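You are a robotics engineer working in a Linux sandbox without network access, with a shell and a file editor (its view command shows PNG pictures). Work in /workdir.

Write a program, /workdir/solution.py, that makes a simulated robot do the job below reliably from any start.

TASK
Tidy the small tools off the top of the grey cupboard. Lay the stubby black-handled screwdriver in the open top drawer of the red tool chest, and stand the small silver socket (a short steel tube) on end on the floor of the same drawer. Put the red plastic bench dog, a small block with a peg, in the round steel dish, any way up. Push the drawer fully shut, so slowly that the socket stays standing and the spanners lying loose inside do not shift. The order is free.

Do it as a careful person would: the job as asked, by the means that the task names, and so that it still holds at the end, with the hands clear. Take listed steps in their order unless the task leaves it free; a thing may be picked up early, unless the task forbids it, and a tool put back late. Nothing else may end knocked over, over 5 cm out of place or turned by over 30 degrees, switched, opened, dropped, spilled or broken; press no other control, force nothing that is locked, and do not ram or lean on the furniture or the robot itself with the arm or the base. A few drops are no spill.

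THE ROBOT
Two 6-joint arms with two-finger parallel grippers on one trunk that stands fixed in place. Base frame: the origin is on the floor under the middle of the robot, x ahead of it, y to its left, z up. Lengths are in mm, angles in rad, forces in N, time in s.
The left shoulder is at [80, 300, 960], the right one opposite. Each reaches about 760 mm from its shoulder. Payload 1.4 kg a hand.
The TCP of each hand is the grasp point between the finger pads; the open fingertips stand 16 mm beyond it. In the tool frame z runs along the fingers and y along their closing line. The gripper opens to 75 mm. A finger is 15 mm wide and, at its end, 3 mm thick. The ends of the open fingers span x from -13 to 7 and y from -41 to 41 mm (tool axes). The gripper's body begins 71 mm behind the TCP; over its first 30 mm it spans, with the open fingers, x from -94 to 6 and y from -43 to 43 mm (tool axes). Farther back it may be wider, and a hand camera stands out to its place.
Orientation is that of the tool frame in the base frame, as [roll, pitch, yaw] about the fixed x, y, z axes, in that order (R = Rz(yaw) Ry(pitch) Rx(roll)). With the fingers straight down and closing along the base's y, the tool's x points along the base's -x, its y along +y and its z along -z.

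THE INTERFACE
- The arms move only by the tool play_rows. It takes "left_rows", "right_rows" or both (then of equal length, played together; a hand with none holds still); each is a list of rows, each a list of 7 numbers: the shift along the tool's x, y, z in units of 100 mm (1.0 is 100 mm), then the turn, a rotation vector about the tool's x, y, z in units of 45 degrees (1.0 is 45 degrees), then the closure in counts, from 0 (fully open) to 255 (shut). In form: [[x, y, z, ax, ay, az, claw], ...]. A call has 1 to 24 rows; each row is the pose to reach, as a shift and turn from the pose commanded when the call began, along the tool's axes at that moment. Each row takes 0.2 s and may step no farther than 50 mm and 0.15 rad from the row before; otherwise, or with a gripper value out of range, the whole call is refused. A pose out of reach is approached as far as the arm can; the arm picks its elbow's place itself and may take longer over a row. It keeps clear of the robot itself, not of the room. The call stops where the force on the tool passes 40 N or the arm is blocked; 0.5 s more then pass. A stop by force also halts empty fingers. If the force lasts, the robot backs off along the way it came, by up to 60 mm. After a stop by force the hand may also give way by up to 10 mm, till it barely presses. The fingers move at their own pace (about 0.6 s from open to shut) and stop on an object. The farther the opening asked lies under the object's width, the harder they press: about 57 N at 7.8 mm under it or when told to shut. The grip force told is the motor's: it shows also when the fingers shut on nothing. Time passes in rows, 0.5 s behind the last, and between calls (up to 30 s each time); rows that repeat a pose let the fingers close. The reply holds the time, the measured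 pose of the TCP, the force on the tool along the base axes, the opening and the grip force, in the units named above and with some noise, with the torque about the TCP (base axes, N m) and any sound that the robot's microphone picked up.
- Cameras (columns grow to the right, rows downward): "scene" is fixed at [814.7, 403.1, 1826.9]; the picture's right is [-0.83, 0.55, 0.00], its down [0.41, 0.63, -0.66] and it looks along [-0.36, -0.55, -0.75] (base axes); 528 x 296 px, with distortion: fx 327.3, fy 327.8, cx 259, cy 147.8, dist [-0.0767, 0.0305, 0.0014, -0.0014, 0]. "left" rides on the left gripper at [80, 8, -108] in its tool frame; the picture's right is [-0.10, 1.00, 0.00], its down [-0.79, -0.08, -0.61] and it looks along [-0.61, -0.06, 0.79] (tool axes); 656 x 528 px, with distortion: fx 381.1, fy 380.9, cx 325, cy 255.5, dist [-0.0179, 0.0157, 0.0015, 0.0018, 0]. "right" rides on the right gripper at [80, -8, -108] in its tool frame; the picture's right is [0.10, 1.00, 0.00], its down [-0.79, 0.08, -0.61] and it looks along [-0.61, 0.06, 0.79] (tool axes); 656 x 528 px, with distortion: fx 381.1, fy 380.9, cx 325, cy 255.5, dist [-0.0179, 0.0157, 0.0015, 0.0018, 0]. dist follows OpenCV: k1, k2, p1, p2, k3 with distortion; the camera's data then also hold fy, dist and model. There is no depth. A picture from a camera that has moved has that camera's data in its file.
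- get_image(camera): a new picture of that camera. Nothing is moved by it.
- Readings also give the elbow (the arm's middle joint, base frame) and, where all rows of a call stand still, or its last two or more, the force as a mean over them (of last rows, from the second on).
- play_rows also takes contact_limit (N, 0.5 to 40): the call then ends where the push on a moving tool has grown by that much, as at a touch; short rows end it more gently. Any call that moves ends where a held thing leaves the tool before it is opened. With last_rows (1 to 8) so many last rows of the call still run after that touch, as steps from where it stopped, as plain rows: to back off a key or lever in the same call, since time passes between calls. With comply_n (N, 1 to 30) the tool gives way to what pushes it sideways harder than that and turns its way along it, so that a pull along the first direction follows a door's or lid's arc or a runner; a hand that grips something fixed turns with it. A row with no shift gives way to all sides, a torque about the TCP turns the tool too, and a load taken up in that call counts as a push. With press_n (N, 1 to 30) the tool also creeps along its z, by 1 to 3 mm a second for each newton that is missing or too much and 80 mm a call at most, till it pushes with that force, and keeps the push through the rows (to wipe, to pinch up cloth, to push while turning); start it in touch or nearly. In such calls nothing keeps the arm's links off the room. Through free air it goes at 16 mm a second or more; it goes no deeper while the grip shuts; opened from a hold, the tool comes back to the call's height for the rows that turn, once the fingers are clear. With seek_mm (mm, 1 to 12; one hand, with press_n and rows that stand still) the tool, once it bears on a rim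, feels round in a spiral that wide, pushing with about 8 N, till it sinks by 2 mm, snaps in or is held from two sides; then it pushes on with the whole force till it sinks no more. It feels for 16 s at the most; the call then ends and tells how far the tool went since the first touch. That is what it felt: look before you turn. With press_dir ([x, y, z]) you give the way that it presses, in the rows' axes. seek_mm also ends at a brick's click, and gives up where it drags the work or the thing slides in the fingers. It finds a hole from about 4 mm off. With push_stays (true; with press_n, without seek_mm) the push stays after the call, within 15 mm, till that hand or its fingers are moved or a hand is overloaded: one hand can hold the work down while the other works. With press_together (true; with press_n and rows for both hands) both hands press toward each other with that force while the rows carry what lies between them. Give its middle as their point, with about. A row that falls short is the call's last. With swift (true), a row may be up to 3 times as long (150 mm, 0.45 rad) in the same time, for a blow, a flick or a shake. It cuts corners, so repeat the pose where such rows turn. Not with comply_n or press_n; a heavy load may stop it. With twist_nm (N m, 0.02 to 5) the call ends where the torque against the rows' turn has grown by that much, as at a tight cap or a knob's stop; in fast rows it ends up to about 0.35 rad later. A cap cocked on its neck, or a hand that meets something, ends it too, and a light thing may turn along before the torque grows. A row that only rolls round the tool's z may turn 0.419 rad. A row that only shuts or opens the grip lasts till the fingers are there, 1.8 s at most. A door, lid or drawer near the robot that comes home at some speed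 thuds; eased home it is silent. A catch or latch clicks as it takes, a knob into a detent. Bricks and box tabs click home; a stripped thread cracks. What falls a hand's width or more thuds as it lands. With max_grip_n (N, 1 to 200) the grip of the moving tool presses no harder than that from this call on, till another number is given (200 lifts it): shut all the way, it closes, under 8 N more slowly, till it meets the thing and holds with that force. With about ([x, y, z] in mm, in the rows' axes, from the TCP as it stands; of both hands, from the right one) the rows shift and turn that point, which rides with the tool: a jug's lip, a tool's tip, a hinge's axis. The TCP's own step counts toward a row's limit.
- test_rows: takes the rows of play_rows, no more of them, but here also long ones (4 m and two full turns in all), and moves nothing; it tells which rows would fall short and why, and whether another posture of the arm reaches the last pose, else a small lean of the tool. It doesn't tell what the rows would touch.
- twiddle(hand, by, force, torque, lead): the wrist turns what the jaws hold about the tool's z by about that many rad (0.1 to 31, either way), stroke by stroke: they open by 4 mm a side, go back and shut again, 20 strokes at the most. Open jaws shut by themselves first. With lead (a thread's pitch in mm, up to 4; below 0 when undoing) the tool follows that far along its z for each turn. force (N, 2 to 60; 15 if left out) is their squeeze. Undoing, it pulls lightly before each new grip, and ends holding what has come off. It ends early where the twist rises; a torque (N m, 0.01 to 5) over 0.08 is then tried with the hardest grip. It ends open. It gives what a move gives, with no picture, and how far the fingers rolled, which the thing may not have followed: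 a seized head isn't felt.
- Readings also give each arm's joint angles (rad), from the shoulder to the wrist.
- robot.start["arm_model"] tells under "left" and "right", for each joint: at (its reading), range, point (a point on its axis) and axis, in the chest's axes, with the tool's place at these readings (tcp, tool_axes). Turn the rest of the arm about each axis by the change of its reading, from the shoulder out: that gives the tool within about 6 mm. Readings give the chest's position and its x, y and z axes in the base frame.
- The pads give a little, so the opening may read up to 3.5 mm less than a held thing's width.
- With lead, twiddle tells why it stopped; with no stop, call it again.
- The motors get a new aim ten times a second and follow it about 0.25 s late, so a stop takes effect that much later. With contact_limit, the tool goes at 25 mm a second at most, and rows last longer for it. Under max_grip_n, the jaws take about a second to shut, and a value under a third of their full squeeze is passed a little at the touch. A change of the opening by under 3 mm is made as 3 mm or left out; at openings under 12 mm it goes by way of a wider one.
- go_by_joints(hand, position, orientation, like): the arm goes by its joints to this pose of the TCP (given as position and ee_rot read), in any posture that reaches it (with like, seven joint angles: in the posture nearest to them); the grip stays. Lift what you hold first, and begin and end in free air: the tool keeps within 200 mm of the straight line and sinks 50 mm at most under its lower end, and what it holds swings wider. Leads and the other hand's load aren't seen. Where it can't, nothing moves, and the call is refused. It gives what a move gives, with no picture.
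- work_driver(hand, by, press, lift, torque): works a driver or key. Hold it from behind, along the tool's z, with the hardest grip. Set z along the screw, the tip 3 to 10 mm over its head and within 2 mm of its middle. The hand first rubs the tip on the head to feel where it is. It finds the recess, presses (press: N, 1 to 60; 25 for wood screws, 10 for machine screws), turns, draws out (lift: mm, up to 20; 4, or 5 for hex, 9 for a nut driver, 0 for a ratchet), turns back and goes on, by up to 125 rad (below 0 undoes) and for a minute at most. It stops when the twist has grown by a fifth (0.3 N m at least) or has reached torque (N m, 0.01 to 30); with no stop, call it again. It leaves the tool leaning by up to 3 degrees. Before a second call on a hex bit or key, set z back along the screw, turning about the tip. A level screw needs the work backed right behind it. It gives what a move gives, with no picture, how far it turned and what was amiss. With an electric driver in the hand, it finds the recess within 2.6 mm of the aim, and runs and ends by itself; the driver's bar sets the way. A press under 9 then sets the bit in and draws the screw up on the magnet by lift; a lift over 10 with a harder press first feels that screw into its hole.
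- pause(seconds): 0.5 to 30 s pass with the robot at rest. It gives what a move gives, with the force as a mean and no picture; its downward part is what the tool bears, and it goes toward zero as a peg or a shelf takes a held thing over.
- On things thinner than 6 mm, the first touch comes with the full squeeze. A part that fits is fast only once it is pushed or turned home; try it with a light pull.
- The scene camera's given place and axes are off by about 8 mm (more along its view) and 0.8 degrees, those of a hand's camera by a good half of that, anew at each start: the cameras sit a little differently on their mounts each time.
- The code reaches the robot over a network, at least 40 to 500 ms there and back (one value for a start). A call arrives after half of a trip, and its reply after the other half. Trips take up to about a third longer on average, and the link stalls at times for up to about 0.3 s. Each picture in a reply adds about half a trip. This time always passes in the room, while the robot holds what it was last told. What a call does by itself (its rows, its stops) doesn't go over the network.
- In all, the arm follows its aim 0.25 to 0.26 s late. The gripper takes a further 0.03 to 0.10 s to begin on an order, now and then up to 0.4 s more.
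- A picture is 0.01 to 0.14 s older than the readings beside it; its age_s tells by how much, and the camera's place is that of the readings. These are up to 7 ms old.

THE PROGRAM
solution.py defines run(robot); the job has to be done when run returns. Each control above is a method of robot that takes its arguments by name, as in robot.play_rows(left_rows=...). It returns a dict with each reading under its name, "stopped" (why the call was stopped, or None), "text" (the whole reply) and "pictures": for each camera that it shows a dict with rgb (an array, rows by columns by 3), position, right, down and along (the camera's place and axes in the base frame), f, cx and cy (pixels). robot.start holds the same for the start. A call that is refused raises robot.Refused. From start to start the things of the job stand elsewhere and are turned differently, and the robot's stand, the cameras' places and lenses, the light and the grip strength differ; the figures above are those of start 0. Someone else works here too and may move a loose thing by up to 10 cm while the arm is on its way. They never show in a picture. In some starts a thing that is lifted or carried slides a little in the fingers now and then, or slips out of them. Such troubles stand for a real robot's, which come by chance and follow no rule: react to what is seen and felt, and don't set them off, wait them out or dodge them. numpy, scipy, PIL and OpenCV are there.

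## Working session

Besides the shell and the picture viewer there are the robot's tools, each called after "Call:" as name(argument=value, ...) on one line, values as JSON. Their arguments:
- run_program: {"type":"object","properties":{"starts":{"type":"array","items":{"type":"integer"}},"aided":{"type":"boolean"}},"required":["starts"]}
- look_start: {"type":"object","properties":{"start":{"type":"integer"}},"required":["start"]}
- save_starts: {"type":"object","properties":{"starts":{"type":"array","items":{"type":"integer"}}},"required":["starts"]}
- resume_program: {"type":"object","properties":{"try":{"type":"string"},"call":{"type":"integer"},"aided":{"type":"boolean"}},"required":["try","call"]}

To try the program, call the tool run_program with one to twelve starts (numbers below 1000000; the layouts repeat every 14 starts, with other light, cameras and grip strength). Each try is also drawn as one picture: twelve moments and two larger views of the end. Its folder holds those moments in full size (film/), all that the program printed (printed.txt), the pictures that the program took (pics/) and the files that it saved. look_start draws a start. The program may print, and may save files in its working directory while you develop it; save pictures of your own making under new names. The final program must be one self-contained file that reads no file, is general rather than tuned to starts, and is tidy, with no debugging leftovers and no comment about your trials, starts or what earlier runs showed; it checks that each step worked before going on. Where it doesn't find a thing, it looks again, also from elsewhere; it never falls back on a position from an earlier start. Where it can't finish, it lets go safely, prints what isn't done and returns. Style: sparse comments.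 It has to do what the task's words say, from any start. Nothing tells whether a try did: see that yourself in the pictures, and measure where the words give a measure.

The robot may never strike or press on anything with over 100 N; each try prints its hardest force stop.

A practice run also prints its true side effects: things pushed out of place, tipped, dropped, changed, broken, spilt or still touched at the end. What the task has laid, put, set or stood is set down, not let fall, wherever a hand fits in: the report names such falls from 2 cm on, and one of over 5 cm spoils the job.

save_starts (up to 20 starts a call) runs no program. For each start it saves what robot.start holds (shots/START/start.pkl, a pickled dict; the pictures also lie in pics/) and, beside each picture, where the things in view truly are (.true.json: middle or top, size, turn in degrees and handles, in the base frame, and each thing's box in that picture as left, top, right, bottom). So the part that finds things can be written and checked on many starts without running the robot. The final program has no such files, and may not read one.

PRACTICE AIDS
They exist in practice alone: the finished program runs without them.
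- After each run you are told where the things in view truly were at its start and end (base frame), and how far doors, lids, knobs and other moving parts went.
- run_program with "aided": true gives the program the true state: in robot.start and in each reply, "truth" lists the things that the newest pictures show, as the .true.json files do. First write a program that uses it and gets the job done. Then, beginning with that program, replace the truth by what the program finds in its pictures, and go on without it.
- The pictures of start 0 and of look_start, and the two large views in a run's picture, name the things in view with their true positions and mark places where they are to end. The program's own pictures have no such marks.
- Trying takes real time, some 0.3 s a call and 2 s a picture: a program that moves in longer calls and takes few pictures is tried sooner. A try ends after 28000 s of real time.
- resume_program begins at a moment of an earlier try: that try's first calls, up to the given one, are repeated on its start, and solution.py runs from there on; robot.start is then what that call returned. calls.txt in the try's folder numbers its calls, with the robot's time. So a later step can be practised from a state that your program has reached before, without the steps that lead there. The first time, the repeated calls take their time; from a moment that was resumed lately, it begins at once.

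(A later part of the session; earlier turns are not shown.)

Call:
run_program(starts=[29,30,31,32,33,37,38,41], aided=true)

```text
start 29: the program ran to its end; ended at 353 s after 202 calls; force stops 0; side effects: none; picture: runs/017_start29/film.png
truly, at the start (base frame, mm): thirteen millimetre socket middle [526.0, -172.0, 914.0], turned 13.0 degrees; top tool chest drawer inside top [459.0, -700.0, 852.0], turned -90.0 degrees; stubby screwdriver middle [648.0, -263.0, 916.0], turned -164.0 degrees; bench dog middle [573.0, -52.0, 920.0], turned 123.0 degrees; steel parts dish middle [607.0, 97.0, 921.0], turned -11.0 degrees; top tool chest drawer middle [369.0, -700.0, 872.0], slid to 250.0 (shut 0.0, open 375.0); ten millimetre spanner middle [404.0, -416.0, 855.0], turned -173.0 degrees; measuring jug middle [638.0, 321.0, 972.0], turned -120.0 degrees; twelve millimetre spanner middle [409.0, -650.0, 856.0], turned -179.0 degrees; left cupboard door middle [507.0, 245.0, 470.0], turned to 0.0 degrees (shut 0.0, open 105.0); motor oil bottle middle [828.0, 350.0, 1011.0], turned -90.0 degrees; fourteen millimetre spanner middle [409.0, -735.0, 856.0], turned -180.0 degrees
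truly, at the end (base frame, mm): thirteen millimetre socket middle [348.0, -588.0, 866.0], turned -28.0 degrees; top tool chest drawer inside top [500.0, -700.0, 852.0], turned -90.0 degrees; stubby screwdriver middle [440.0, -553.0, 869.0], turned 148.0 degrees; bench dog middle [608.0, 97.0, 935.0], turned 124.0 degrees; steel parts dish middle [607.0, 97.0, 921.0], turned -11.0 degrees; top tool chest drawer middle [410.0, -700.0, 872.0], slid to 208.9 (shut 0.0, open 375.0); ten millimetre spanner middle [445.0, -416.0, 855.0], turned -173.0 degrees; measuring jug middle [638.0, 321.0, 972.0], turned -120.0 degrees; twelve millimetre spanner middle [450.0, -650.0, 856.0], turned -179.0 degrees; fourteen millimetre spanner middle [450.0, -735.0, 856.0], turned -180.0 degrees; seventeen millimetre spanner middle [450.0, -820.0, 857.0], turned 178.0 degrees; shop towel middle [677.0, -551.0, 961.0], its own corners [[814.0, -396.0, 961.0], [533.0, -413.0, 961.0], [545.0, -697.0, 962.0], [826.0, -680.0, 961.0]], 100% lying open; eight millimetre spanner middle [630.0, -700.0, 855.0], turned 180.0 degrees; left cupboard door middle [507.0, 245.0, 470.0], turned to 0.0 degrees (shut 0.0, open 105.0); motor oil bottle middle [828.0, 350.0, 1011.0], turned -90.0 degrees
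truly, parts that move: top tool chest drawer slides from 0 (shut) to 375 (open) mm: 250 at the start, -0 to 250 on the way, 208.9 at the end; left cupboard door turns from 0 (shut) to 105 (open) degrees: 0 at the start, 0 to 0 on the way, 0 at the end; bottom right parts cabinet drawer slides from 0 (shut) to 125 (open) mm: 0 at the start, 0 to 0 on the way, 0 at the end; bottom third parts cabinet drawer slides from 0 (shut) to 125 (open) mm: 0 at the start, 0 to 0 on the way, 0 at the end; third right parts cabinet drawer slides from 0 (shut) to 125 (open) mm: 0 at the start, 0 to 0 on the way, 0 at the end; bottom second parts cabinet drawer slides from 0 (shut) to 125 (open) mm: 0 at the start, 0 to 0 on the way, 0 at the end; third third parts cabinet drawer slides from 0 (shut) to 125 (open) mm: 0 at the start, 0 to 0 on the way, 0 at the end; second right parts cabinet drawer slides from 0 (shut) to 125 (open) mm: 0 at the start, 0 to 0 on the way, 0 at the end
reopen grip 26.1 thirteen [348.0, -588.0, 866.0] -28.0 0; stubby s [440.0, -553.0, 869.0] 148.0 0; ten mill [445.0, -416.0, 855.0] -173.0 1;

start 30: the program ran to its end; ended at 555 s after 301 calls; force stops 0; side effects: none; picture: runs/017_start30/film.png
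truly, at the start (base frame, mm): thirteen millimetre socket middle [511.0, -151.0, 914.0], turned -166.0 degrees; stubby screwdriver middle [663.0, -216.0, 916.0], turned 109.0 degrees; bench dog middle [697.0, -35.0, 920.0], turned 71.0 degrees; steel parts dish middle [624.0, 80.0, 921.0], turned 180.0 degrees; top tool chest drawer middle [369.0, -700.0, 872.0], slid to 250.0 (shut 0.0, open 375.0); measuring jug middle [682.0, 290.0, 972.0], turned -120.0 degrees; twelve millimetre spanner middle [409.0, -650.0, 856.0], turned -179.0 degrees; left cupboard door middle [507.0, 245.0, 470.0], turned to 0.0 degrees (shut 0.0, open 105.0); fourteen millimetre spanner middle [409.0, -735.0, 856.0], turned -180.0 degrees
truly, at the end (base frame, mm): thirteen millimetre socket middle [427.0, -454.0, 866.0], turned 154.0 degrees; top tool chest drawer inside top [498.0, -700.0, 852.0], turned -90.0 degrees; stubby screwdriver middle [429.0, -559.0, 869.0], turned 134.0 degrees; bench dog middle [594.0, 65.0, 936.0], turned 59.0 degrees; steel parts dish middle [624.0, 80.0, 921.0], turned 180.0 degrees; top tool chest drawer middle [408.0, -700.0, 872.0], slid to 210.8 (shut 0.0, open 375.0); ten millimetre spanner middle [353.0, -514.0, 855.0], turned 87.0 degrees; twelve millimetre spanner middle [448.0, -650.0, 856.0], turned -179.0 degrees; measuring jug middle [682.0, 290.0, 972.0], turned -120.0 degrees; fourteen millimetre spanner middle [448.0, -735.0, 856.0], turned -180.0 degrees; seventeen millimetre spanner middle [448.0, -820.0, 857.0], turned 178.0 degrees; shop towel middle [677.0, -551.0, 961.0], its own corners [[814.0, -396.0, 961.0], [533.0, -413.0, 961.0], [545.0, -697.0, 962.0], [826.0, -680.0, 961.0]], 100% lying open; eight millimetre spanner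 middle [628.0, -700.0, 855.0], turned 180.0 degrees; left cupboard door middle [507.0, 245.0, 470.0], turned to 0.0 degrees (shut 0.0, open 105.0)
truly, parts that move: top tool chest drawer slides from 0 (shut) to 375 (open) mm: 250 at the start, -0 to 250 on the way, 210.8 at the end; left cupboard door turns from 0 (shut) to 105 (open) degrees: 0 at the start, 0 to 0 on the way, 0 at the end; bottom second parts cabinet drawer slides from 0 (shut) to 125 (open) mm: 0 at the start, 0 to 0 on the way, 0 at the end; third third parts cabinet drawer slides from 0 (shut) to 125 (open) mm: 0 at the start, 0 to 0 on the way, 0 at the end; third second parts cabinet drawer slides from 0 (shut) to 125 (open) mm: 0 at the start, 0 to 0 on the way, 0 at the end; bottom left parts cabinet drawer slides from 0 (shut) to 125 (open) mm: 0 at the start, 0 to 0 on the way, 0 at the end; third left parts cabinet drawer slides from 0 (shut) to 125 (open) mm: 0 at the start, 0 to 0 on the way, 0 at the end; second second parts cabinet drawer slides from 0 (shut) to 125 (open) mm: 0 at the start, 0 to 0 on the way, 0 at the end
reopen grip 27.6 thirteen [427.0, -454.0, 866.0] 154.0 0; stubby s [429.0, -559.0, 869.0] 134.0 0; ten mill [353.0, -514.0, 855.0] 87.0 1;

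start 31: the program ran to its end; ended at 471 s after 232 calls; force stops 0; side effects: none; picture: runs/017_start31/film.png
truly, at the start (base frame, mm): thirteen millimetre socket middle [514.0, -282.0, 914.0], turned -127.0 degrees; top tool chest drawer inside top [409.0, -700.0, 852.0], turned -90.0 degrees; stubby screwdriver middle [659.0, -213.0, 916.0], turned -119.0 degrees; bench dog middle [555.0, -22.0, 920.0], turned 87.0 degrees; steel parts dish middle [537.0, 128.0, 921.0], turned 105.0 degrees; top tool chest drawer middle [319.0, -700.0, 872.0], slid to 250.0 (shut 0.0, open 375.0); ten millimetre spanner middle [299.0, -469.0, 855.0], turned 81.0 degrees; measuring jug middle [588.0, 349.0, 972.0], turned -120.0 degrees; twelve millimetre spanner middle [359.0, -650.0, 856.0], turned -179.0 degrees; shop towel middle [627.0, -551.0, 961.0], its own corners [[764.0, -396.0, 961.0], [483.0, -413.0, 961.0], [495.0, -697.0, 962.0], [776.0, -680.0, 961.0]], 100% lying open; fourteen millimetre spanner middle [359.0, -735.0, 856.0], turned -180.0 degrees; left cupboard door middle [457.0, 245.0, 470.0], turned to 0.0 degrees (shut 0.0, open 105.0)
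truly, at the end (base frame, mm): thirteen millimetre socket middle [301.0, -573.0, 866.0], turned -150.0 degrees; top tool chest drawer inside top [451.0, -700.0, 852.0], turned -90.0 degrees; stubby screwdriver middle [394.0, -525.0, 869.0], turned 102.0 degrees; bench dog middle [537.0, 130.0, 935.0], turned 128.0 degrees; steel parts dish middle [537.0, 128.0, 921.0], turned 105.0 degrees; top tool chest drawer middle [362.0, -700.0, 872.0], slid to 207.6 (shut 0.0, open 375.0); ten millimetre spanner middle [341.0, -469.0, 855.0], turned 81.0 degrees; twelve millimetre spanner middle [401.0, -650.0, 856.0], turned -179.0 degrees; measuring jug middle [588.0, 349.0, 972.0], turned -120.0 degrees; fourteen millimetre spanner middle [401.0, -735.0, 856.0], turned -180.0 degrees; shop towel middle [627.0, -551.0, 961.0], its own corners [[764.0, -396.0, 961.0], [483.0, -413.0, 961.0], [495.0, -697.0, 962.0], [776.0, -680.0, 961.0]], 100% lying open; seventeen millimetre spanner middle [401.0, -820.0, 857.0], turned 178.0 degrees; eight millimetre spanner middle [581.0, -700.0, 855.0], turned 180.0 degrees; nineteen millimetre spanner middle [401.0, -905.0, 857.0], turned -177.0 degrees; left cupboard door middle [457.0, 245.0, 470.0], turned to 0.0 degrees (shut 0.0, open 105.0)
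truly, parts that move: top tool chest drawer slides from 0 (shut) to 375 (open) mm: 250 at the start, 0 to 250 on the way, 207.6 at the end; left cupboard door turns from 0 (shut) to 105 (open) degrees: 0 at the start, 0 to 0 on the way, 0 at the end; bottom right parts cabinet drawer slides from 0 (shut) to 125 (open) mm: 0 at the start, 0 to 0 on the way, 0 at the end; bottom third parts cabinet drawer slides from 0 (shut) to 125 (open) mm: 0 at the start, 0 to 0 on the way, 0 at the end; bottom second parts cabinet drawer slides from 0 (shut) to 125 (open) mm: 0 at the start, 0 to 0 on the way, 0 at the end; third right parts cabinet drawer slides from 0 (shut) to 125 (open) mm: 0 at the start, 0 to 0 on the way, 0 at the end; third third parts cabinet drawer slides from 0 (shut) to 125 (open) mm: 0 at the start, 0 to 0 on the way, 0 at the end; third second parts cabinet drawer slides from 0 (shut) to 125 (open) mm: 0 at the start, 0 to 0 on the way, 0 at the end
reopen grip 25.4 thirteen [301.0, -573.0, 866.0] -150.0 0; stubby s [394.0, -525.0, 869.0] 102.0 42; ten mill [341.0, -469.0, 855.0] 81.0 1;

start 32: the program ran to its end; ended at 456 s after 235 calls; force stops 0; side effects: none; picture: runs/017_start32/film.png
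truly, at the start (base frame, mm): thirteen millimetre socket middle [522.0, -270.0, 914.0], turned -132.0 degrees; top tool chest drawer inside top [459.0, -800.0, 852.0], turned -90.0 degrees; stubby screwdriver middle [681.0, -341.0, 916.0], turned -179.0 degrees; bench dog middle [661.0, -217.0, 920.0], turned -14.0 degrees; steel parts dish middle [569.0, -75.0, 921.0], turned 176.0 degrees; top tool chest drawer middle [369.0, -800.0, 872.0], slid to 250.0 (shut 0.0, open 375.0); ten millimetre spanner middle [317.0, -594.0, 855.0], turned 74.0 degrees; measuring jug middle [638.0, 156.0, 972.0], turned -120.0 degrees; twelve millimetre spanner middle [409.0, -750.0, 856.0], turned -179.0 degrees; fourteen millimetre spanner middle [409.0, -835.0, 856.0], turned -180.0 degrees; motor oil bottle middle [828.0, 250.0, 1011.0], turned -90.0 degrees
truly, at the end (base frame, mm): thirteen millimetre socket middle [418.0, -688.0, 866.0], turned 179.0 degrees; top tool chest drawer inside top [501.0, -800.0, 852.0], turned -90.0 degrees; stubby screwdriver middle [458.0, -606.0, 869.0], turned 149.0 degrees; bench dog middle [565.0, -75.0, 935.0], turned 25.0 degrees; steel parts dish middle [569.0, -75.0, 921.0], turned 176.0 degrees; top tool chest drawer middle [411.0, -800.0, 872.0], slid to 208.0 (shut 0.0, open 375.0); ten millimetre spanner middle [359.0, -594.0, 855.0], turned 74.0 degrees; measuring jug middle [638.0, 156.0, 972.0], turned -120.0 degrees; twelve millimetre spanner middle [451.0, -750.0, 856.0], turned -179.0 degrees; fourteen millimetre spanner middle [451.0, -835.0, 856.0], turned -180.0 degrees; shop towel middle [677.0, -651.0, 961.0], its own corners [[814.0, -496.0, 961.0], [533.0, -513.0, 961.0], [545.0, -797.0, 962.0], [826.0, -780.0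, 961.0]], 100% lying open; motor oil bottle middle [828.0, 250.0, 1011.0], turned -90.0 degrees
truly, parts that move: top tool chest drawer slides from 0 (shut) to 375 (open) mm: 250 at the start, -0 to 250 on the way, 208 at the end; second tool chest drawer slides from 0 (shut) to 375 (open) mm: 0 at the start, 0 to 0 on the way, 0 at the end; bottom right parts cabinet drawer slides from 0 (shut) to 125 (open) mm: 0 at the start, 0 to 0 on the way, 0 at the end; bottom third parts cabinet drawer slides from 0 (shut) to 125 (open) mm: 0 at the start, 0 to 0 on the way, 0 at the end; third right parts cabinet drawer slides from 0 (shut) to 125 (open) mm: 0 at the start, 0 to 0 on the way, 0 at the end; bottom second parts cabinet drawer slides from 0 (shut) to 125 (open) mm: 0 at the start, 0 to 0 on the way, 0 at the end; third third parts cabinet drawer slides from 0 (shut) to 125 (open) mm: 0 at the start, 0 to 0 on the way, 0 at the end; third second parts cabinet drawer slides from 0 (shut) to 125 (open) mm: 0 at the start, 0 to 0 on the way, 0 at the end
reopen grip 26.3 thirteen [418.0, -688.0, 866.0] 179.0 0; stubby s [458.0, -606.0, 869.0] 149.0 0; ten mill [359.0, -594.0, 855.0] 74.0 1;

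start 33: the program ran to its end; ended at 361 s after 197 calls; force stops 0; side effects: none; picture: runs/017_start33/film.png
truly, at the start (base frame, mm): thirteen millimetre socket middle [469.0, -327.0, 914.0], turned 102.0 degrees; top tool chest drawer inside top [409.0, -750.0, 852.0], turned -90.0 degrees; stubby screwdriver middle [626.0, -98.0, 916.0], turned -10.0 degrees; bench dog middle [499.0, -65.0, 920.0], turned 115.0 degrees; steel parts dish middle [574.0, 83.0, 921.0], turned -89.0 degrees; top tool chest drawer middle [319.0, -750.0, 872.0], slid to 250.0 (shut 0.0, open 375.0); ten millimetre spanner middle [267.0, -576.0, 855.0], turned -118.0 degrees; twelve millimetre spanner middle [359.0, -700.0, 856.0], turned -179.0 degrees; measuring jug middle [588.0, 306.0, 972.0], turned -120.0 degrees; fourteen millimetre spanner middle [359.0, -785.0, 856.0], turned -180.0 degrees; seventeen millimetre spanner middle [359.0, -870.0, 857.0], turned 178.0 degrees
truly, at the end (base frame, mm): thirteen millimetre socket middle [282.0, -733.0, 866.0], turned 103.0 degrees; top tool chest drawer inside top [449.0, -750.0, 852.0], turned -90.0 degrees; stubby screwdriver middle [402.0, -604.0, 869.0], turned -52.0 degrees; bench dog middle [565.0, 86.0, 935.0], turned 127.0 degrees; steel parts dish middle [574.0, 83.0, 921.0], turned -89.0 degrees; top tool chest drawer middle [359.0, -750.0, 872.0], slid to 210.4 (shut 0.0, open 375.0); ten millimetre spanner middle [307.0, -576.0, 855.0], turned -118.0 degrees; twelve millimetre spanner middle [399.0, -700.0, 856.0], turned -179.0 degrees; measuring jug middle [588.0, 306.0, 972.0], turned -120.0 degrees; fourteen millimetre spanner middle [399.0, -785.0, 856.0], turned -180.0 degrees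; shop towel middle [627.0, -601.0, 961.0], its own corners [[764.0, -446.0, 961.0], [483.0, -463.0, 961.0], [495.0, -747.0, 962.0], [776.0, -730.0, 961.0]], 100% lying open; seventeen millimetre spanner middle [399.0, -870.0, 857.0], turned 178.0 degrees
truly, parts that move: top tool chest drawer slides from 0 (shut) to 375 (open) mm: 250 at the start, -0 to 250 on the way, 210.4 at the end; bottom right parts cabinet drawer slides from 0 (shut) to 125 (open) mm: 0 at the start, 0 to 0 on the way, 0 at the end; bottom third parts cabinet drawer slides from 0 (shut) to 125 (open) mm: 0 at the start, 0 to 0 on the way, 0 at the end; second tool chest drawer slides from 0 (shut) to 375 (open) mm: 0 at the start, 0 to 0 on the way, 0 at the end; third right parts cabinet drawer slides from 0 (shut) to 125 (open) mm: 0 at the start, 0 to 0 on the way, 0 at the end; bottom second parts cabinet drawer slides from 0 (shut) to 125 (open) mm: 0 at the start, 0 to 0 on the way, 0 at the end; bottom left parts cabinet drawer slides from 0 (shut) to 125 (open) mm: 0 at the start, 0 to 0 on the way, 0 at the end; third second parts cabinet drawer slides from 0 (shut) to 125 (open) mm: 0 at the start, 0 to 0 on the way, 0 at the end
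reopen grip 27.2 thirteen [282.0, -733.0, 866.0] 103.0 0; stubby s [402.0, -604.0, 869.0] -52.0 0; ten mill [307.0, -576.0, 855.0] -118.0 1;

start 37: the program ran to its end; ended at 422 s after 234 calls; force stops 0; side effects: none; picture: runs/017_start37/film.png
truly, at the start (base frame, mm): top tool chest drawer inside top [409.0, -700.0, 852.0], turned -90.0 degrees; stubby screwdriver middle [489.0, -251.0, 916.0], turned 163.0 degrees; bench dog middle [635.0, 54.0, 920.0], turned -7.0 degrees; steel parts dish middle [516.0, 138.0, 921.0], turned 98.0 degrees; top tool chest drawer middle [319.0, -700.0, 872.0], slid to 250.0 (shut 0.0, open 375.0); ten millimetre spanner middle [381.0, -561.0, 855.0], turned 43.0 degrees; measuring jug middle [588.0, 370.0, 972.0], turned -120.0 degrees; twelve millimetre spanner middle [359.0, -650.0, 856.0], turned -179.0 degrees; shop towel middle [627.0, -551.0, 961.0], its own corners [[764.0, -396.0, 961.0], [483.0, -413.0, 961.0], [495.0, -697.0, 962.0], [776.0, -680.0, 961.0]], 100% lying open; fourteen millimetre spanner middle [359.0, -735.0, 856.0], turned -180.0 degrees; left cupboard door middle [457.0, 245.0, 470.0], turned to 0.0 degrees (shut 0.0, open 105.0)
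truly, at the end (base frame, mm): thirteen millimetre socket middle [334.0, -438.0, 866.0], turned -141.0 degrees; top tool chest drawer inside top [446.0, -700.0, 852.0], turned -90.0 degrees; stubby screwdriver middle [340.0, -538.0, 869.0], turned -156.0 degrees; bench dog middle [505.0, 142.0, 935.0], turned 39.0 degrees; steel parts dish middle [516.0, 138.0, 921.0], turned 98.0 degrees; top tool chest drawer middle [356.0, -700.0, 872.0], slid to 212.7 (shut 0.0, open 375.0); ten millimetre spanner middle [418.0, -561.0, 855.0], turned 43.0 degrees; twelve millimetre spanner middle [396.0, -650.0, 856.0], turned -179.0 degrees; fourteen millimetre spanner middle [396.0, -735.0, 856.0], turned -180.0 degrees; measuring jug middle [588.0, 370.0, 972.0], turned -120.0 degrees; shop towel middle [627.0, -551.0, 961.0], its own corners [[764.0, -396.0, 961.0], [483.0, -413.0, 961.0], [495.0, -697.0, 962.0], [776.0, -680.0, 961.0]], 100% lying open; seventeen millimetre spanner middle [396.0, -820.0, 857.0], turned 178.0 degrees; nineteen millimetre spanner middle [396.0, -905.0, 857.0], turned -177.0 degrees; left cupboard door middle [457.0, 245.0, 470.0], turned to 0.0 degrees (shut 0.0, open 105.0)
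truly, parts that move: top tool chest drawer slides from 0 (shut) to 375 (open) mm: 250 at the start, -0 to 250 on the way, 212.7 at the end; left cupboard door turns from 0 (shut) to 105 (open) degrees: 0 at the start, 0 to 0 on the way, 0 at the end; bottom right parts cabinet drawer slides from 0 (shut) to 125 (open) mm: 0 at the start, 0 to 0 on the way, 0 at the end; bottom third parts cabinet drawer slides from 0 (shut) to 125 (open) mm: 0 at the start, 0 to 0 on the way, 0 at the end; third right parts cabinet drawer slides from 0 (shut) to 125 (open) mm: 0 at the start, 0 to 0 on the way, 0 at the end; second tool chest drawer slides from 0 (shut) to 375 (open) mm: 0 at the start, 0 to 0 on the way, 0 at the end; third tool chest drawer slides from 0 (shut) to 375 (open) mm: 0 at the start, 0 to 0 on the way, 0 at the end; fourth tool chest drawer slides from 0 (shut) to 375 (open) mm: 0 at the start, 0 to 0 on the way, 0 at the end
reopen grip 28.8 thirteen [334.0, -438.0, 866.0] -141.0 0; stubby s [340.0, -538.0, 869.0] -156.0 0; ten mill [418.0, -561.0, 855.0] 43.0 1;

start 38: the program ran to its end; ended at 685 s after 309 calls; force stops 0; side effects: socket tipped; picture: runs/017_start38/film.png
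truly, at the start (base frame, mm): thirteen millimetre socket middle [601.0, -107.0, 914.0], turned -28.0 degrees; top tool chest drawer inside top [459.0, -750.0, 852.0], turned -90.0 degrees; stubby screwdriver middle [695.0, -252.0, 916.0], turned 165.0 degrees; bench dog middle [701.0, -44.0, 920.0], turned -139.0 degrees; steel parts dish middle [634.0, 114.0, 921.0], turned 5.0 degrees; top tool chest drawer middle [369.0, -750.0, 872.0], slid to 250.0 (shut 0.0, open 375.0); ten millimetre spanner middle [458.0, -583.0, 855.0], turned 108.0 degrees; measuring jug middle [638.0, 317.0, 972.0], turned -120.0 degrees; twelve millimetre spanner middle [409.0, -700.0, 856.0], turned -179.0 degrees; shop towel middle [677.0, -601.0, 961.0], its own corners [[814.0, -446.0, 961.0], [533.0, -463.0, 961.0], [545.0, -747.0, 962.0], [826.0, -730.0, 961.0]], 100% lying open; left cupboard door middle [507.0, 195.0, 470.0], turned to 0.0 degrees (shut 0.0, open 105.0); motor oil bottle middle [828.0, 300.0, 1011.0], turned -90.0 degrees
truly, at the end (base frame, mm): thirteen millimetre socket middle [439.0, -494.0, 866.0], turned -102.0 degrees; top tool chest drawer inside top [501.0, -750.0, 852.0], turned -90.0 degrees; stubby screwdriver middle [423.0, -608.0, 869.0], turned 132.0 degrees; bench dog middle [617.0, 123.0, 931.0], turned 24.0 degrees; steel parts dish middle [634.0, 114.0, 921.0], turned 5.0 degrees; top tool chest drawer middle [411.0, -750.0, 872.0], slid to 208.2 (shut 0.0, open 375.0); ten millimetre spanner middle [500.0, -583.0, 855.0], turned 108.0 degrees; measuring jug middle [638.0, 317.0, 972.0], turned -120.0 degrees; twelve millimetre spanner middle [451.0, -700.0, 856.0], turned -179.0 degrees; fourteen millimetre spanner middle [451.0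, -785.0, 856.0], turned -180.0 degrees; shop towel middle [677.0, -601.0, 961.0], its own corners [[814.0, -446.0, 961.0], [533.0, -463.0, 961.0], [545.0, -747.0, 962.0], [826.0, -730.0, 961.0]], 100% lying open; seventeen millimetre spanner middle [451.0, -870.0, 857.0], turned 178.0 degrees; left cupboard door middle [507.0, 195.0, 470.0], turned to 0.0 degrees (shut 0.0, open 105.0); motor oil bottle middle [828.0, 300.0, 1011.0], turned -90.0 degrees; eight millimetre spanner middle [631.0, -750.0, 855.0], turned 180.0 degrees
truly, parts that move: top tool chest drawer slides from 0 (shut) to 375 (open) mm: 250 at the start, -0 to 250 on the way, 208.2 at the end; left cupboard door turns from 0 (shut) to 105 (open) degrees: 0 at the start, 0 to 0 on the way, 0 at the end; second tool chest drawer slides from 0 (shut) to 375 (open) mm: 0 at the start, 0 to 0 on the way, 0 at the end; bottom right parts cabinet drawer slides from 0 (shut) to 125 (open) mm: 0 at the start, 0 to 0 on the way, 0 at the end; bottom third parts cabinet drawer slides from 0 (shut) to 125 (open) mm: 0 at the start, 0 to 0 on the way, 0 at the end; bottom second parts cabinet drawer slides from 0 (shut) to 125 (open) mm: 0 at the start, 0 to 0 on the way, 0 at the end; third right parts cabinet drawer slides from 0 (shut) to 125 (open) mm: 0 at the start, 0 to 0 on the way, 0 at the end; third third parts cabinet drawer slides from 0 (shut) to 125 (open) mm: 0 at the start, 0 to 0 on the way, 0 at the end
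reopen grip 25.8 thirteen [439.0, -494.0, 866.0] -102.0 180; stubby s [423.0, -608.0, 869.0] 132.0 0; ten mill [500.0, -583.0, 855.0] 108.0 1;

start 41: the program ran to its end; ended at 395 s after 194 calls; force stops 0; side effects: none; picture: runs/017_start41/film.png
truly, at the start (base frame, mm): top tool chest drawer inside top [509.0, -700.0, 852.0], turned -90.0 degrees; stubby screwdriver middle [699.0, -218.0, 916.0], turned -153.0 degrees; bench dog middle [663.0, -76.0, 920.0], turned -144.0 degrees; steel parts dish middle [661.0, 65.0, 921.0], turned -95.0 degrees; top tool chest drawer middle [419.0, -700.0, 872.0], slid to 250.0 (shut 0.0, open 375.0); ten millimetre spanner middle [484.0, -448.0, 855.0], turned -3.0 degrees; measuring jug middle [688.0, 268.0, 972.0], turned -120.0 degrees; twelve millimetre spanner middle [459.0, -650.0, 856.0], turned -179.0 degrees; shop towel middle [727.0, -551.0, 961.0], its own corners [[864.0, -396.0, 961.0], [583.0, -413.0, 961.0], [595.0, -697.0, 962.0], [876.0, -680.0, 961.0]], 100% lying open; fourteen millimetre spanner middle [459.0, -735.0, 856.0], turned -180.0 degrees; left cupboard door middle [557.0, 245.0, 470.0], turned to 0.0 degrees (shut 0.0, open 105.0)
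truly, at the end (base frame, mm): thirteen millimetre socket middle [412.0, -586.0, 866.0], turned 59.0 degrees; top tool chest drawer inside top [549.0, -700.0, 852.0], turned -90.0 degrees; stubby screwdriver middle [507.0, -561.0, 868.0], turned 147.0 degrees; bench dog middle [659.0, 57.0, 935.0], turned -152.0 degrees; steel parts dish middle [661.0, 65.0, 921.0], turned -95.0 degrees; top tool chest drawer middle [459.0, -700.0, 872.0], slid to 210.0 (shut 0.0, open 375.0); ten millimetre spanner middle [524.0, -448.0, 855.0], turned -3.0 degrees; measuring jug middle [688.0, 268.0, 972.0], turned -120.0 degrees; twelve millimetre spanner middle [499.0, -650.0, 856.0], turned -179.0 degrees; fourteen millimetre spanner middle [499.0, -735.0, 856.0], turned -180.0 degrees; seventeen millimetre spanner middle [499.0, -820.0, 857.0], turned 178.0 degrees; shop towel middle [727.0, -551.0, 961.0], its own corners [[864.0, -396.0, 961.0], [583.0, -413.0, 961.0], [595.0, -697.0, 962.0], [876.0, -680.0, 961.0]], 100% lying open; left cupboard door middle [557.0, 245.0, 470.0], turned to 0.0 degrees (shut 0.0, open 105.0)
truly, parts that move: top tool chest drawer slides from 0 (shut) to 375 (open) mm: 250 at the start, -0 to 250 on the way, 210 at the end; left cupboard door turns from 0 (shut) to 105 (open) degrees: 0 at the start, 0 to 0 on the way, 0 at the end; bottom right parts cabinet drawer slides from 0 (shut) to 125 (open) mm: 0 at the start, 0 to 0 on the way, 0 at the end; bottom third parts cabinet drawer slides from 0 (shut) to 125 (open) mm: 0 at the start, 0 to 0 on the way, 0 at the end; bottom second parts cabinet drawer slides from 0 (shut) to 125 (open) mm: 0 at the start, 0 to 0 on the way, 0 at the end; third right parts cabinet drawer slides from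 0 (shut) to 125 (open) mm: 0 at the start, 0 to 0 on the way, 0 at the end; third third parts cabinet drawer slides from 0 (shut) to 125 (open) mm: 0 at the start, 0 to 0 on the way, 0 at the end; third second parts cabinet drawer slides from 0 (shut) to 125 (open) mm: 0 at the start, 0 to 0 on the way, 0 at the end
reopen grip 27.2 thirteen [412.0, -586.0, 866.0] 59.0 0; stubby s [507.0, -561.0, 868.0] 147.0 22; ten mill [524.0, -448.0, 855.0] -3.0 1;
```

```bash
cd /workdir && python3 dev/sum.py 017_start38 017_start30 017_start31 017_start32 | sed 's/ err \[[^]]*\]//g'
```

```text
## 017_start38 loc 0.399 139 262 | 18 sd 0.57 [719 -257 918] yaw 166 | 18 grasp sd True 2.79 34.3 lean 54 skew 0 | 30 grip 34.4 tr 0.48..0.48 x4 [-0.01 -0.41 1.17] lift 34.4 | 32 TEXT stopped in row 8 (right hand): the held thing left the tool; the commanded pose is no | 32 STOP stopped in row 8 (right hand): the held thing left the tool; the commanded pose is no arr 0.0 | 42 sd 0.54 [673 -258 916] yaw 173 tilt 22 | 42 grasp sd True 2.35 34.3 lean 45 skew 0 | 54 grip 35.4 tr 0.55..0.51 x4 [-0.1 -2.33 0.51] lift 35.4 arr 33.5 | down x3 [0.1 -0.7 2.6] | 71 sd 0.25 [394 -625 870] yaw 132 | 74 dog 0.65 [708 -41.4 931] yaw 42 | 74 grasp dog True 5.38 27 lean 60 skew -7 | 86 grip 27.0 tr 0.54..0.52 x4 [0.13 -0.5 -0.91] lift 27.0 | 88 TEXT stopped in row 11 (right hand): the held thing left the tool; the commanded pose is n | 88 STOP stopped in row 11 (right hand): the held thing left the tool; the commanded pose is n arr 0.0 | 98 dog 0.57 [653 0.7 920] yaw 332 rest 1 tilt 61 | 98 grasp dog True 9.01 27 lean 55 skew -2 | 110 grip 27.5 tr 0.58..0.35 x4 [0.32 2.79 1.77] lift 27.5 arr 27.5 | tr dish0.33 | down x9 [0.3 2. -2.5] | 132 dog 0.45 [627 131 937] yaw 24 rest 1 tilt 61 | 134 socket 0.60 [599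 -108 913] | 134 grasp socket True 0.58 18 lean 36 skew 0 | tr 0.04 | 138 socket 0.22 [563 -54.1 912] yaw 136 rest 1 | 142 socket 0.49 [551 -32.4 914] | 142 grasp socket True 0.41 18 lean 33 skew 0 | 154 grip 15.8 tr 0.48..0.43 x4 [-0.1 -0.67 -1.53] | 155 TEXT stopped in row 7 (right hand): the held thing left the tool; the commanded pose is no | 155 STOP stopped in row 7 (right hand): the held thing left the tool; the commanded pose is no lift 0.0 | 165 socket 0.45 [521 12.7 908] yaw 141 rest 1 tilt 90 | 165 grasp socket False 9.46 28 lean 54 skew 90 | 177 grip 27.5 tr 0.49..0.40 x4 [2.95 0.45 -0.15] lift 27.5 | 180 TEXT stopped in row 12 (right hand): the held thing left the tool; the commanded pose is n | 180 STOP stopped in row 12 (right hand): the held thing left the tool; the commanded pose is n arr 0.0 | 190 socket 0.42 [583 -168 905] yaw 76 rest 1 tilt 90 | 194 socket 0.44 [583 -169 908] yaw 69 rest 1 tilt 90 | 194 grasp socket True 7.06 18 lean 51 skew 0 | 208 grip 18.2 tr 0.42..0.36 x5 [0.75 0.22 2.91] lift 18.2 arr 18.2 | down x3 [0.9 0.7 4.7] | 227 socket 0.53 [395 -492 866] tilt 180 | 248 handle 27.4 | 260 TEXT heard: click | end 270 608s cpu136
## 017_start30 loc 0.286 128 221 | 18 sd 0.56 [673 -290 919] yaw 111 | 18 grasp sd True 5.96 34.3 lean 51 skew 30 | 30 grip 40.1 tr 0.53..0.53 x4 [0.91 -0.48 0.54] lift 40.1 arr 40.1 | down x10 [1.6 0.1 -2.9] | 53 sd 0.57 [593 -254 919] yaw 195 | 53 grasp sd True 0.79 34.3 lean 33 skew 0 | 65 grip 35.0 tr 0.54..0.46 x4 [0.29 1.92 1.47] lift 35.0 arr 35.0 | down x4 [0.5 -0.1 0.4] | 83 sd 0.28 [405 -626 868] yaw 133 | 86 dog 0.67 [703 -79.2 931] yaw 71 | 86 grasp dog True 6.1 27 lean 58 skew -15 | 98 grip 30.5 tr 0.60..0.51 x4 [-1.75 -0.65 1.2] lift 30.5 arr 30.5 | down x5 [2.5 -1.6 -1.7] | 116 dog 0.65 [553 -272 929]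 yaw -6 | 116 grasp dog True 0.68 27 lean 36 skew 0 | 130 grip 26.9 tr 0.62..0.59 x5 [0.89 -0.07 -1.85] lift 26.9 arr 26.9 | tr dish0.29 | down x3 [-0.6 0.8 3.5] | 146 dog 0.43 [604 26.8 928] yaw 307 rest 2 tilt 90 | 150 dog 0.40 [589 10.5 935] yaw 235 rest 3 tilt 90 | 154 dog 0.41 [589 9.5 934] yaw 236 rest 3 tilt 90 | 158 dog 0.42 [586 4.3 935] yaw 58 rest 3 tilt 90 | 162 dog 0.29 [602 22.6 933] yaw 258 rest 3 tilt 90 | 166 dog | 170 dog 0.18 [608 -406 972] yaw 2 rest 2 tilt 90 | 174 dog | 178 dog 0.25 [546 -482 971] yaw 94 rest 4 tilt 90 | 182 dog 0.28 [545 -483 972] yaw 273 rest 2 tilt 90 | 186 dog 0.26 [541 -596 974] yaw 269 rest 2 tilt 90 | 189 socket 0.50 [510 -201 913] | 189 grasp socket True 0.19 18 lean 14 skew 0 | 201 grip 17.3 tr 0.56..0.49 x4 [-0.87 0.06 -3.23] lift 17.3 arr 17.3 | down x5 [1.6 -1. -0.1] | 220 socket 0.59 [387 -501 867] | 240 handle 27.1 | 251 TEXT heard: click | end 262 488s cpu103
## 017_start31 loc 0.354 111 256 | 18 sd 0.57 [721 -241 919] yaw 238 | 18 grasp sd True 3.14 34.3 lean 51 skew -15 | tr 0.04 | 22 sd 0.21 [676 -216 916] yaw 71 tilt 42 | 26 sd 0.58 [700 -164 918] yaw 240 tilt 42 | 26 grasp sd True 2.97 34.3 lean 51 skew -15 | 38 grip 38.2 tr 0.41..0.41 x4 [1.5 1.2 0.3] lift 38.2 arr 38.2 | down x7 [0.3 0.7 0.3] | 58 sd 0.56 [597 -235 919] yaw 199 tilt 42 | 58 grasp sd True 0.47 34.3 lean 22 skew 0 | 70 grip 35.1 tr 0.56..0.36 x4 [-1.28 1.17 -0.41] lift 35.1 arr 35.1 | down x5 [0.1 -1.1 0.9] | 89 sd 0.29 [408 -600 868] yaw 99 tilt 42 | 92 dog 0.66 [606 -71.7 928] yaw 87 | 92 grasp dog True 1.7 43 lean 39 skew 0 | 104 grip 44.1 tr 0.68..0.65 x4 [0.46 -0.55 0.11] lift 44.1 arr 44.1 | tr dish0.38 | down x2 [1.8 1.2 -3.7] | 119 dog 0.59 [587 76.6 943] yaw 129 | 121 socket 0.49 [563 -331 913] | 121 grasp socket True 0.16 18 lean 11 skew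 0 | 135 grip 16.0 tr 0.42..0.41 x5 [-1.18 0.22 -1.55] lift 16.0 arr 16.0 | down x5 [1.1 -0.4 -1.9] | 154 socket 0.53 [308 -623 865] | 174 handle 26.5 | 183 TEXT heard: click | end 193 395s cpu61
## 017_start32 loc 0.360 119 269 | 16 dish 0.35 [566 -27.1 922] | 18 sd 0.55 [706 -289 919] yaw 180 | 18 grasp sd True 1.63 34.3 lean 51 skew 0 | 30 grip 35.0 tr 0.51..0.51 x4 [1.82 1.54 -0.15] lift 35.0 arr 35.0 | down x6 [1.4 -3.2 -1.4] | 50 sd 0.26 [439 -571 867] yaw 148 | 52 dog 0.63 [666 -165 931] yaw -15 | 52 grasp dog True 1.39 27 lean 45 skew 0 | 64 grip 26.9 tr 0.56..0.54 x4 [0.13 -0.64 -0.24] lift 26.9 arr 26.9 | tr dish0.35 | down x6 [1. 1.1 -0.6] | 83 dog 0.49 [566 -26. 944] yaw 24 | 85 socket 0.47 [519 -221 915] | 85 grasp socket True 0.01 18 lean 14 skew 0 | 97 grip 18.1 tr 0.52..0.49 x4 [0.66 1.66 0.89] lift 18.1 arr 18.1 | down x6 [0.3 -0.7 -1.] | 117 socket 0.43 [374 -640 866] | 121 socket 0.43 [375 -636 869] | 125 socket 0.41 [374 -636 867] | 129 socket 0.40 [376 -635 867] | 133 socket 0.31 [538 -475 969] yaw 94 rest 1 | 137 socket 0.27 [505 -338 905] yaw 19 rest 1 | 141 socket 0.26 [646 -341 911] yaw 90 rest 1 | 145 socket 0.33 [560 -23.6 926] yaw 74 rest 1 | 149 socket 0.26 [624 20.2 908] yaw 101 rest 1 | 153 socket 0.24 [656 15. 906] yaw 114 rest 1 | 158 socket 0.21 [523 53.2 909] yaw 141 rest 1 | 178 handle 26.2 | 186 TEXT heard: click | end 197 392s cpu92
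```

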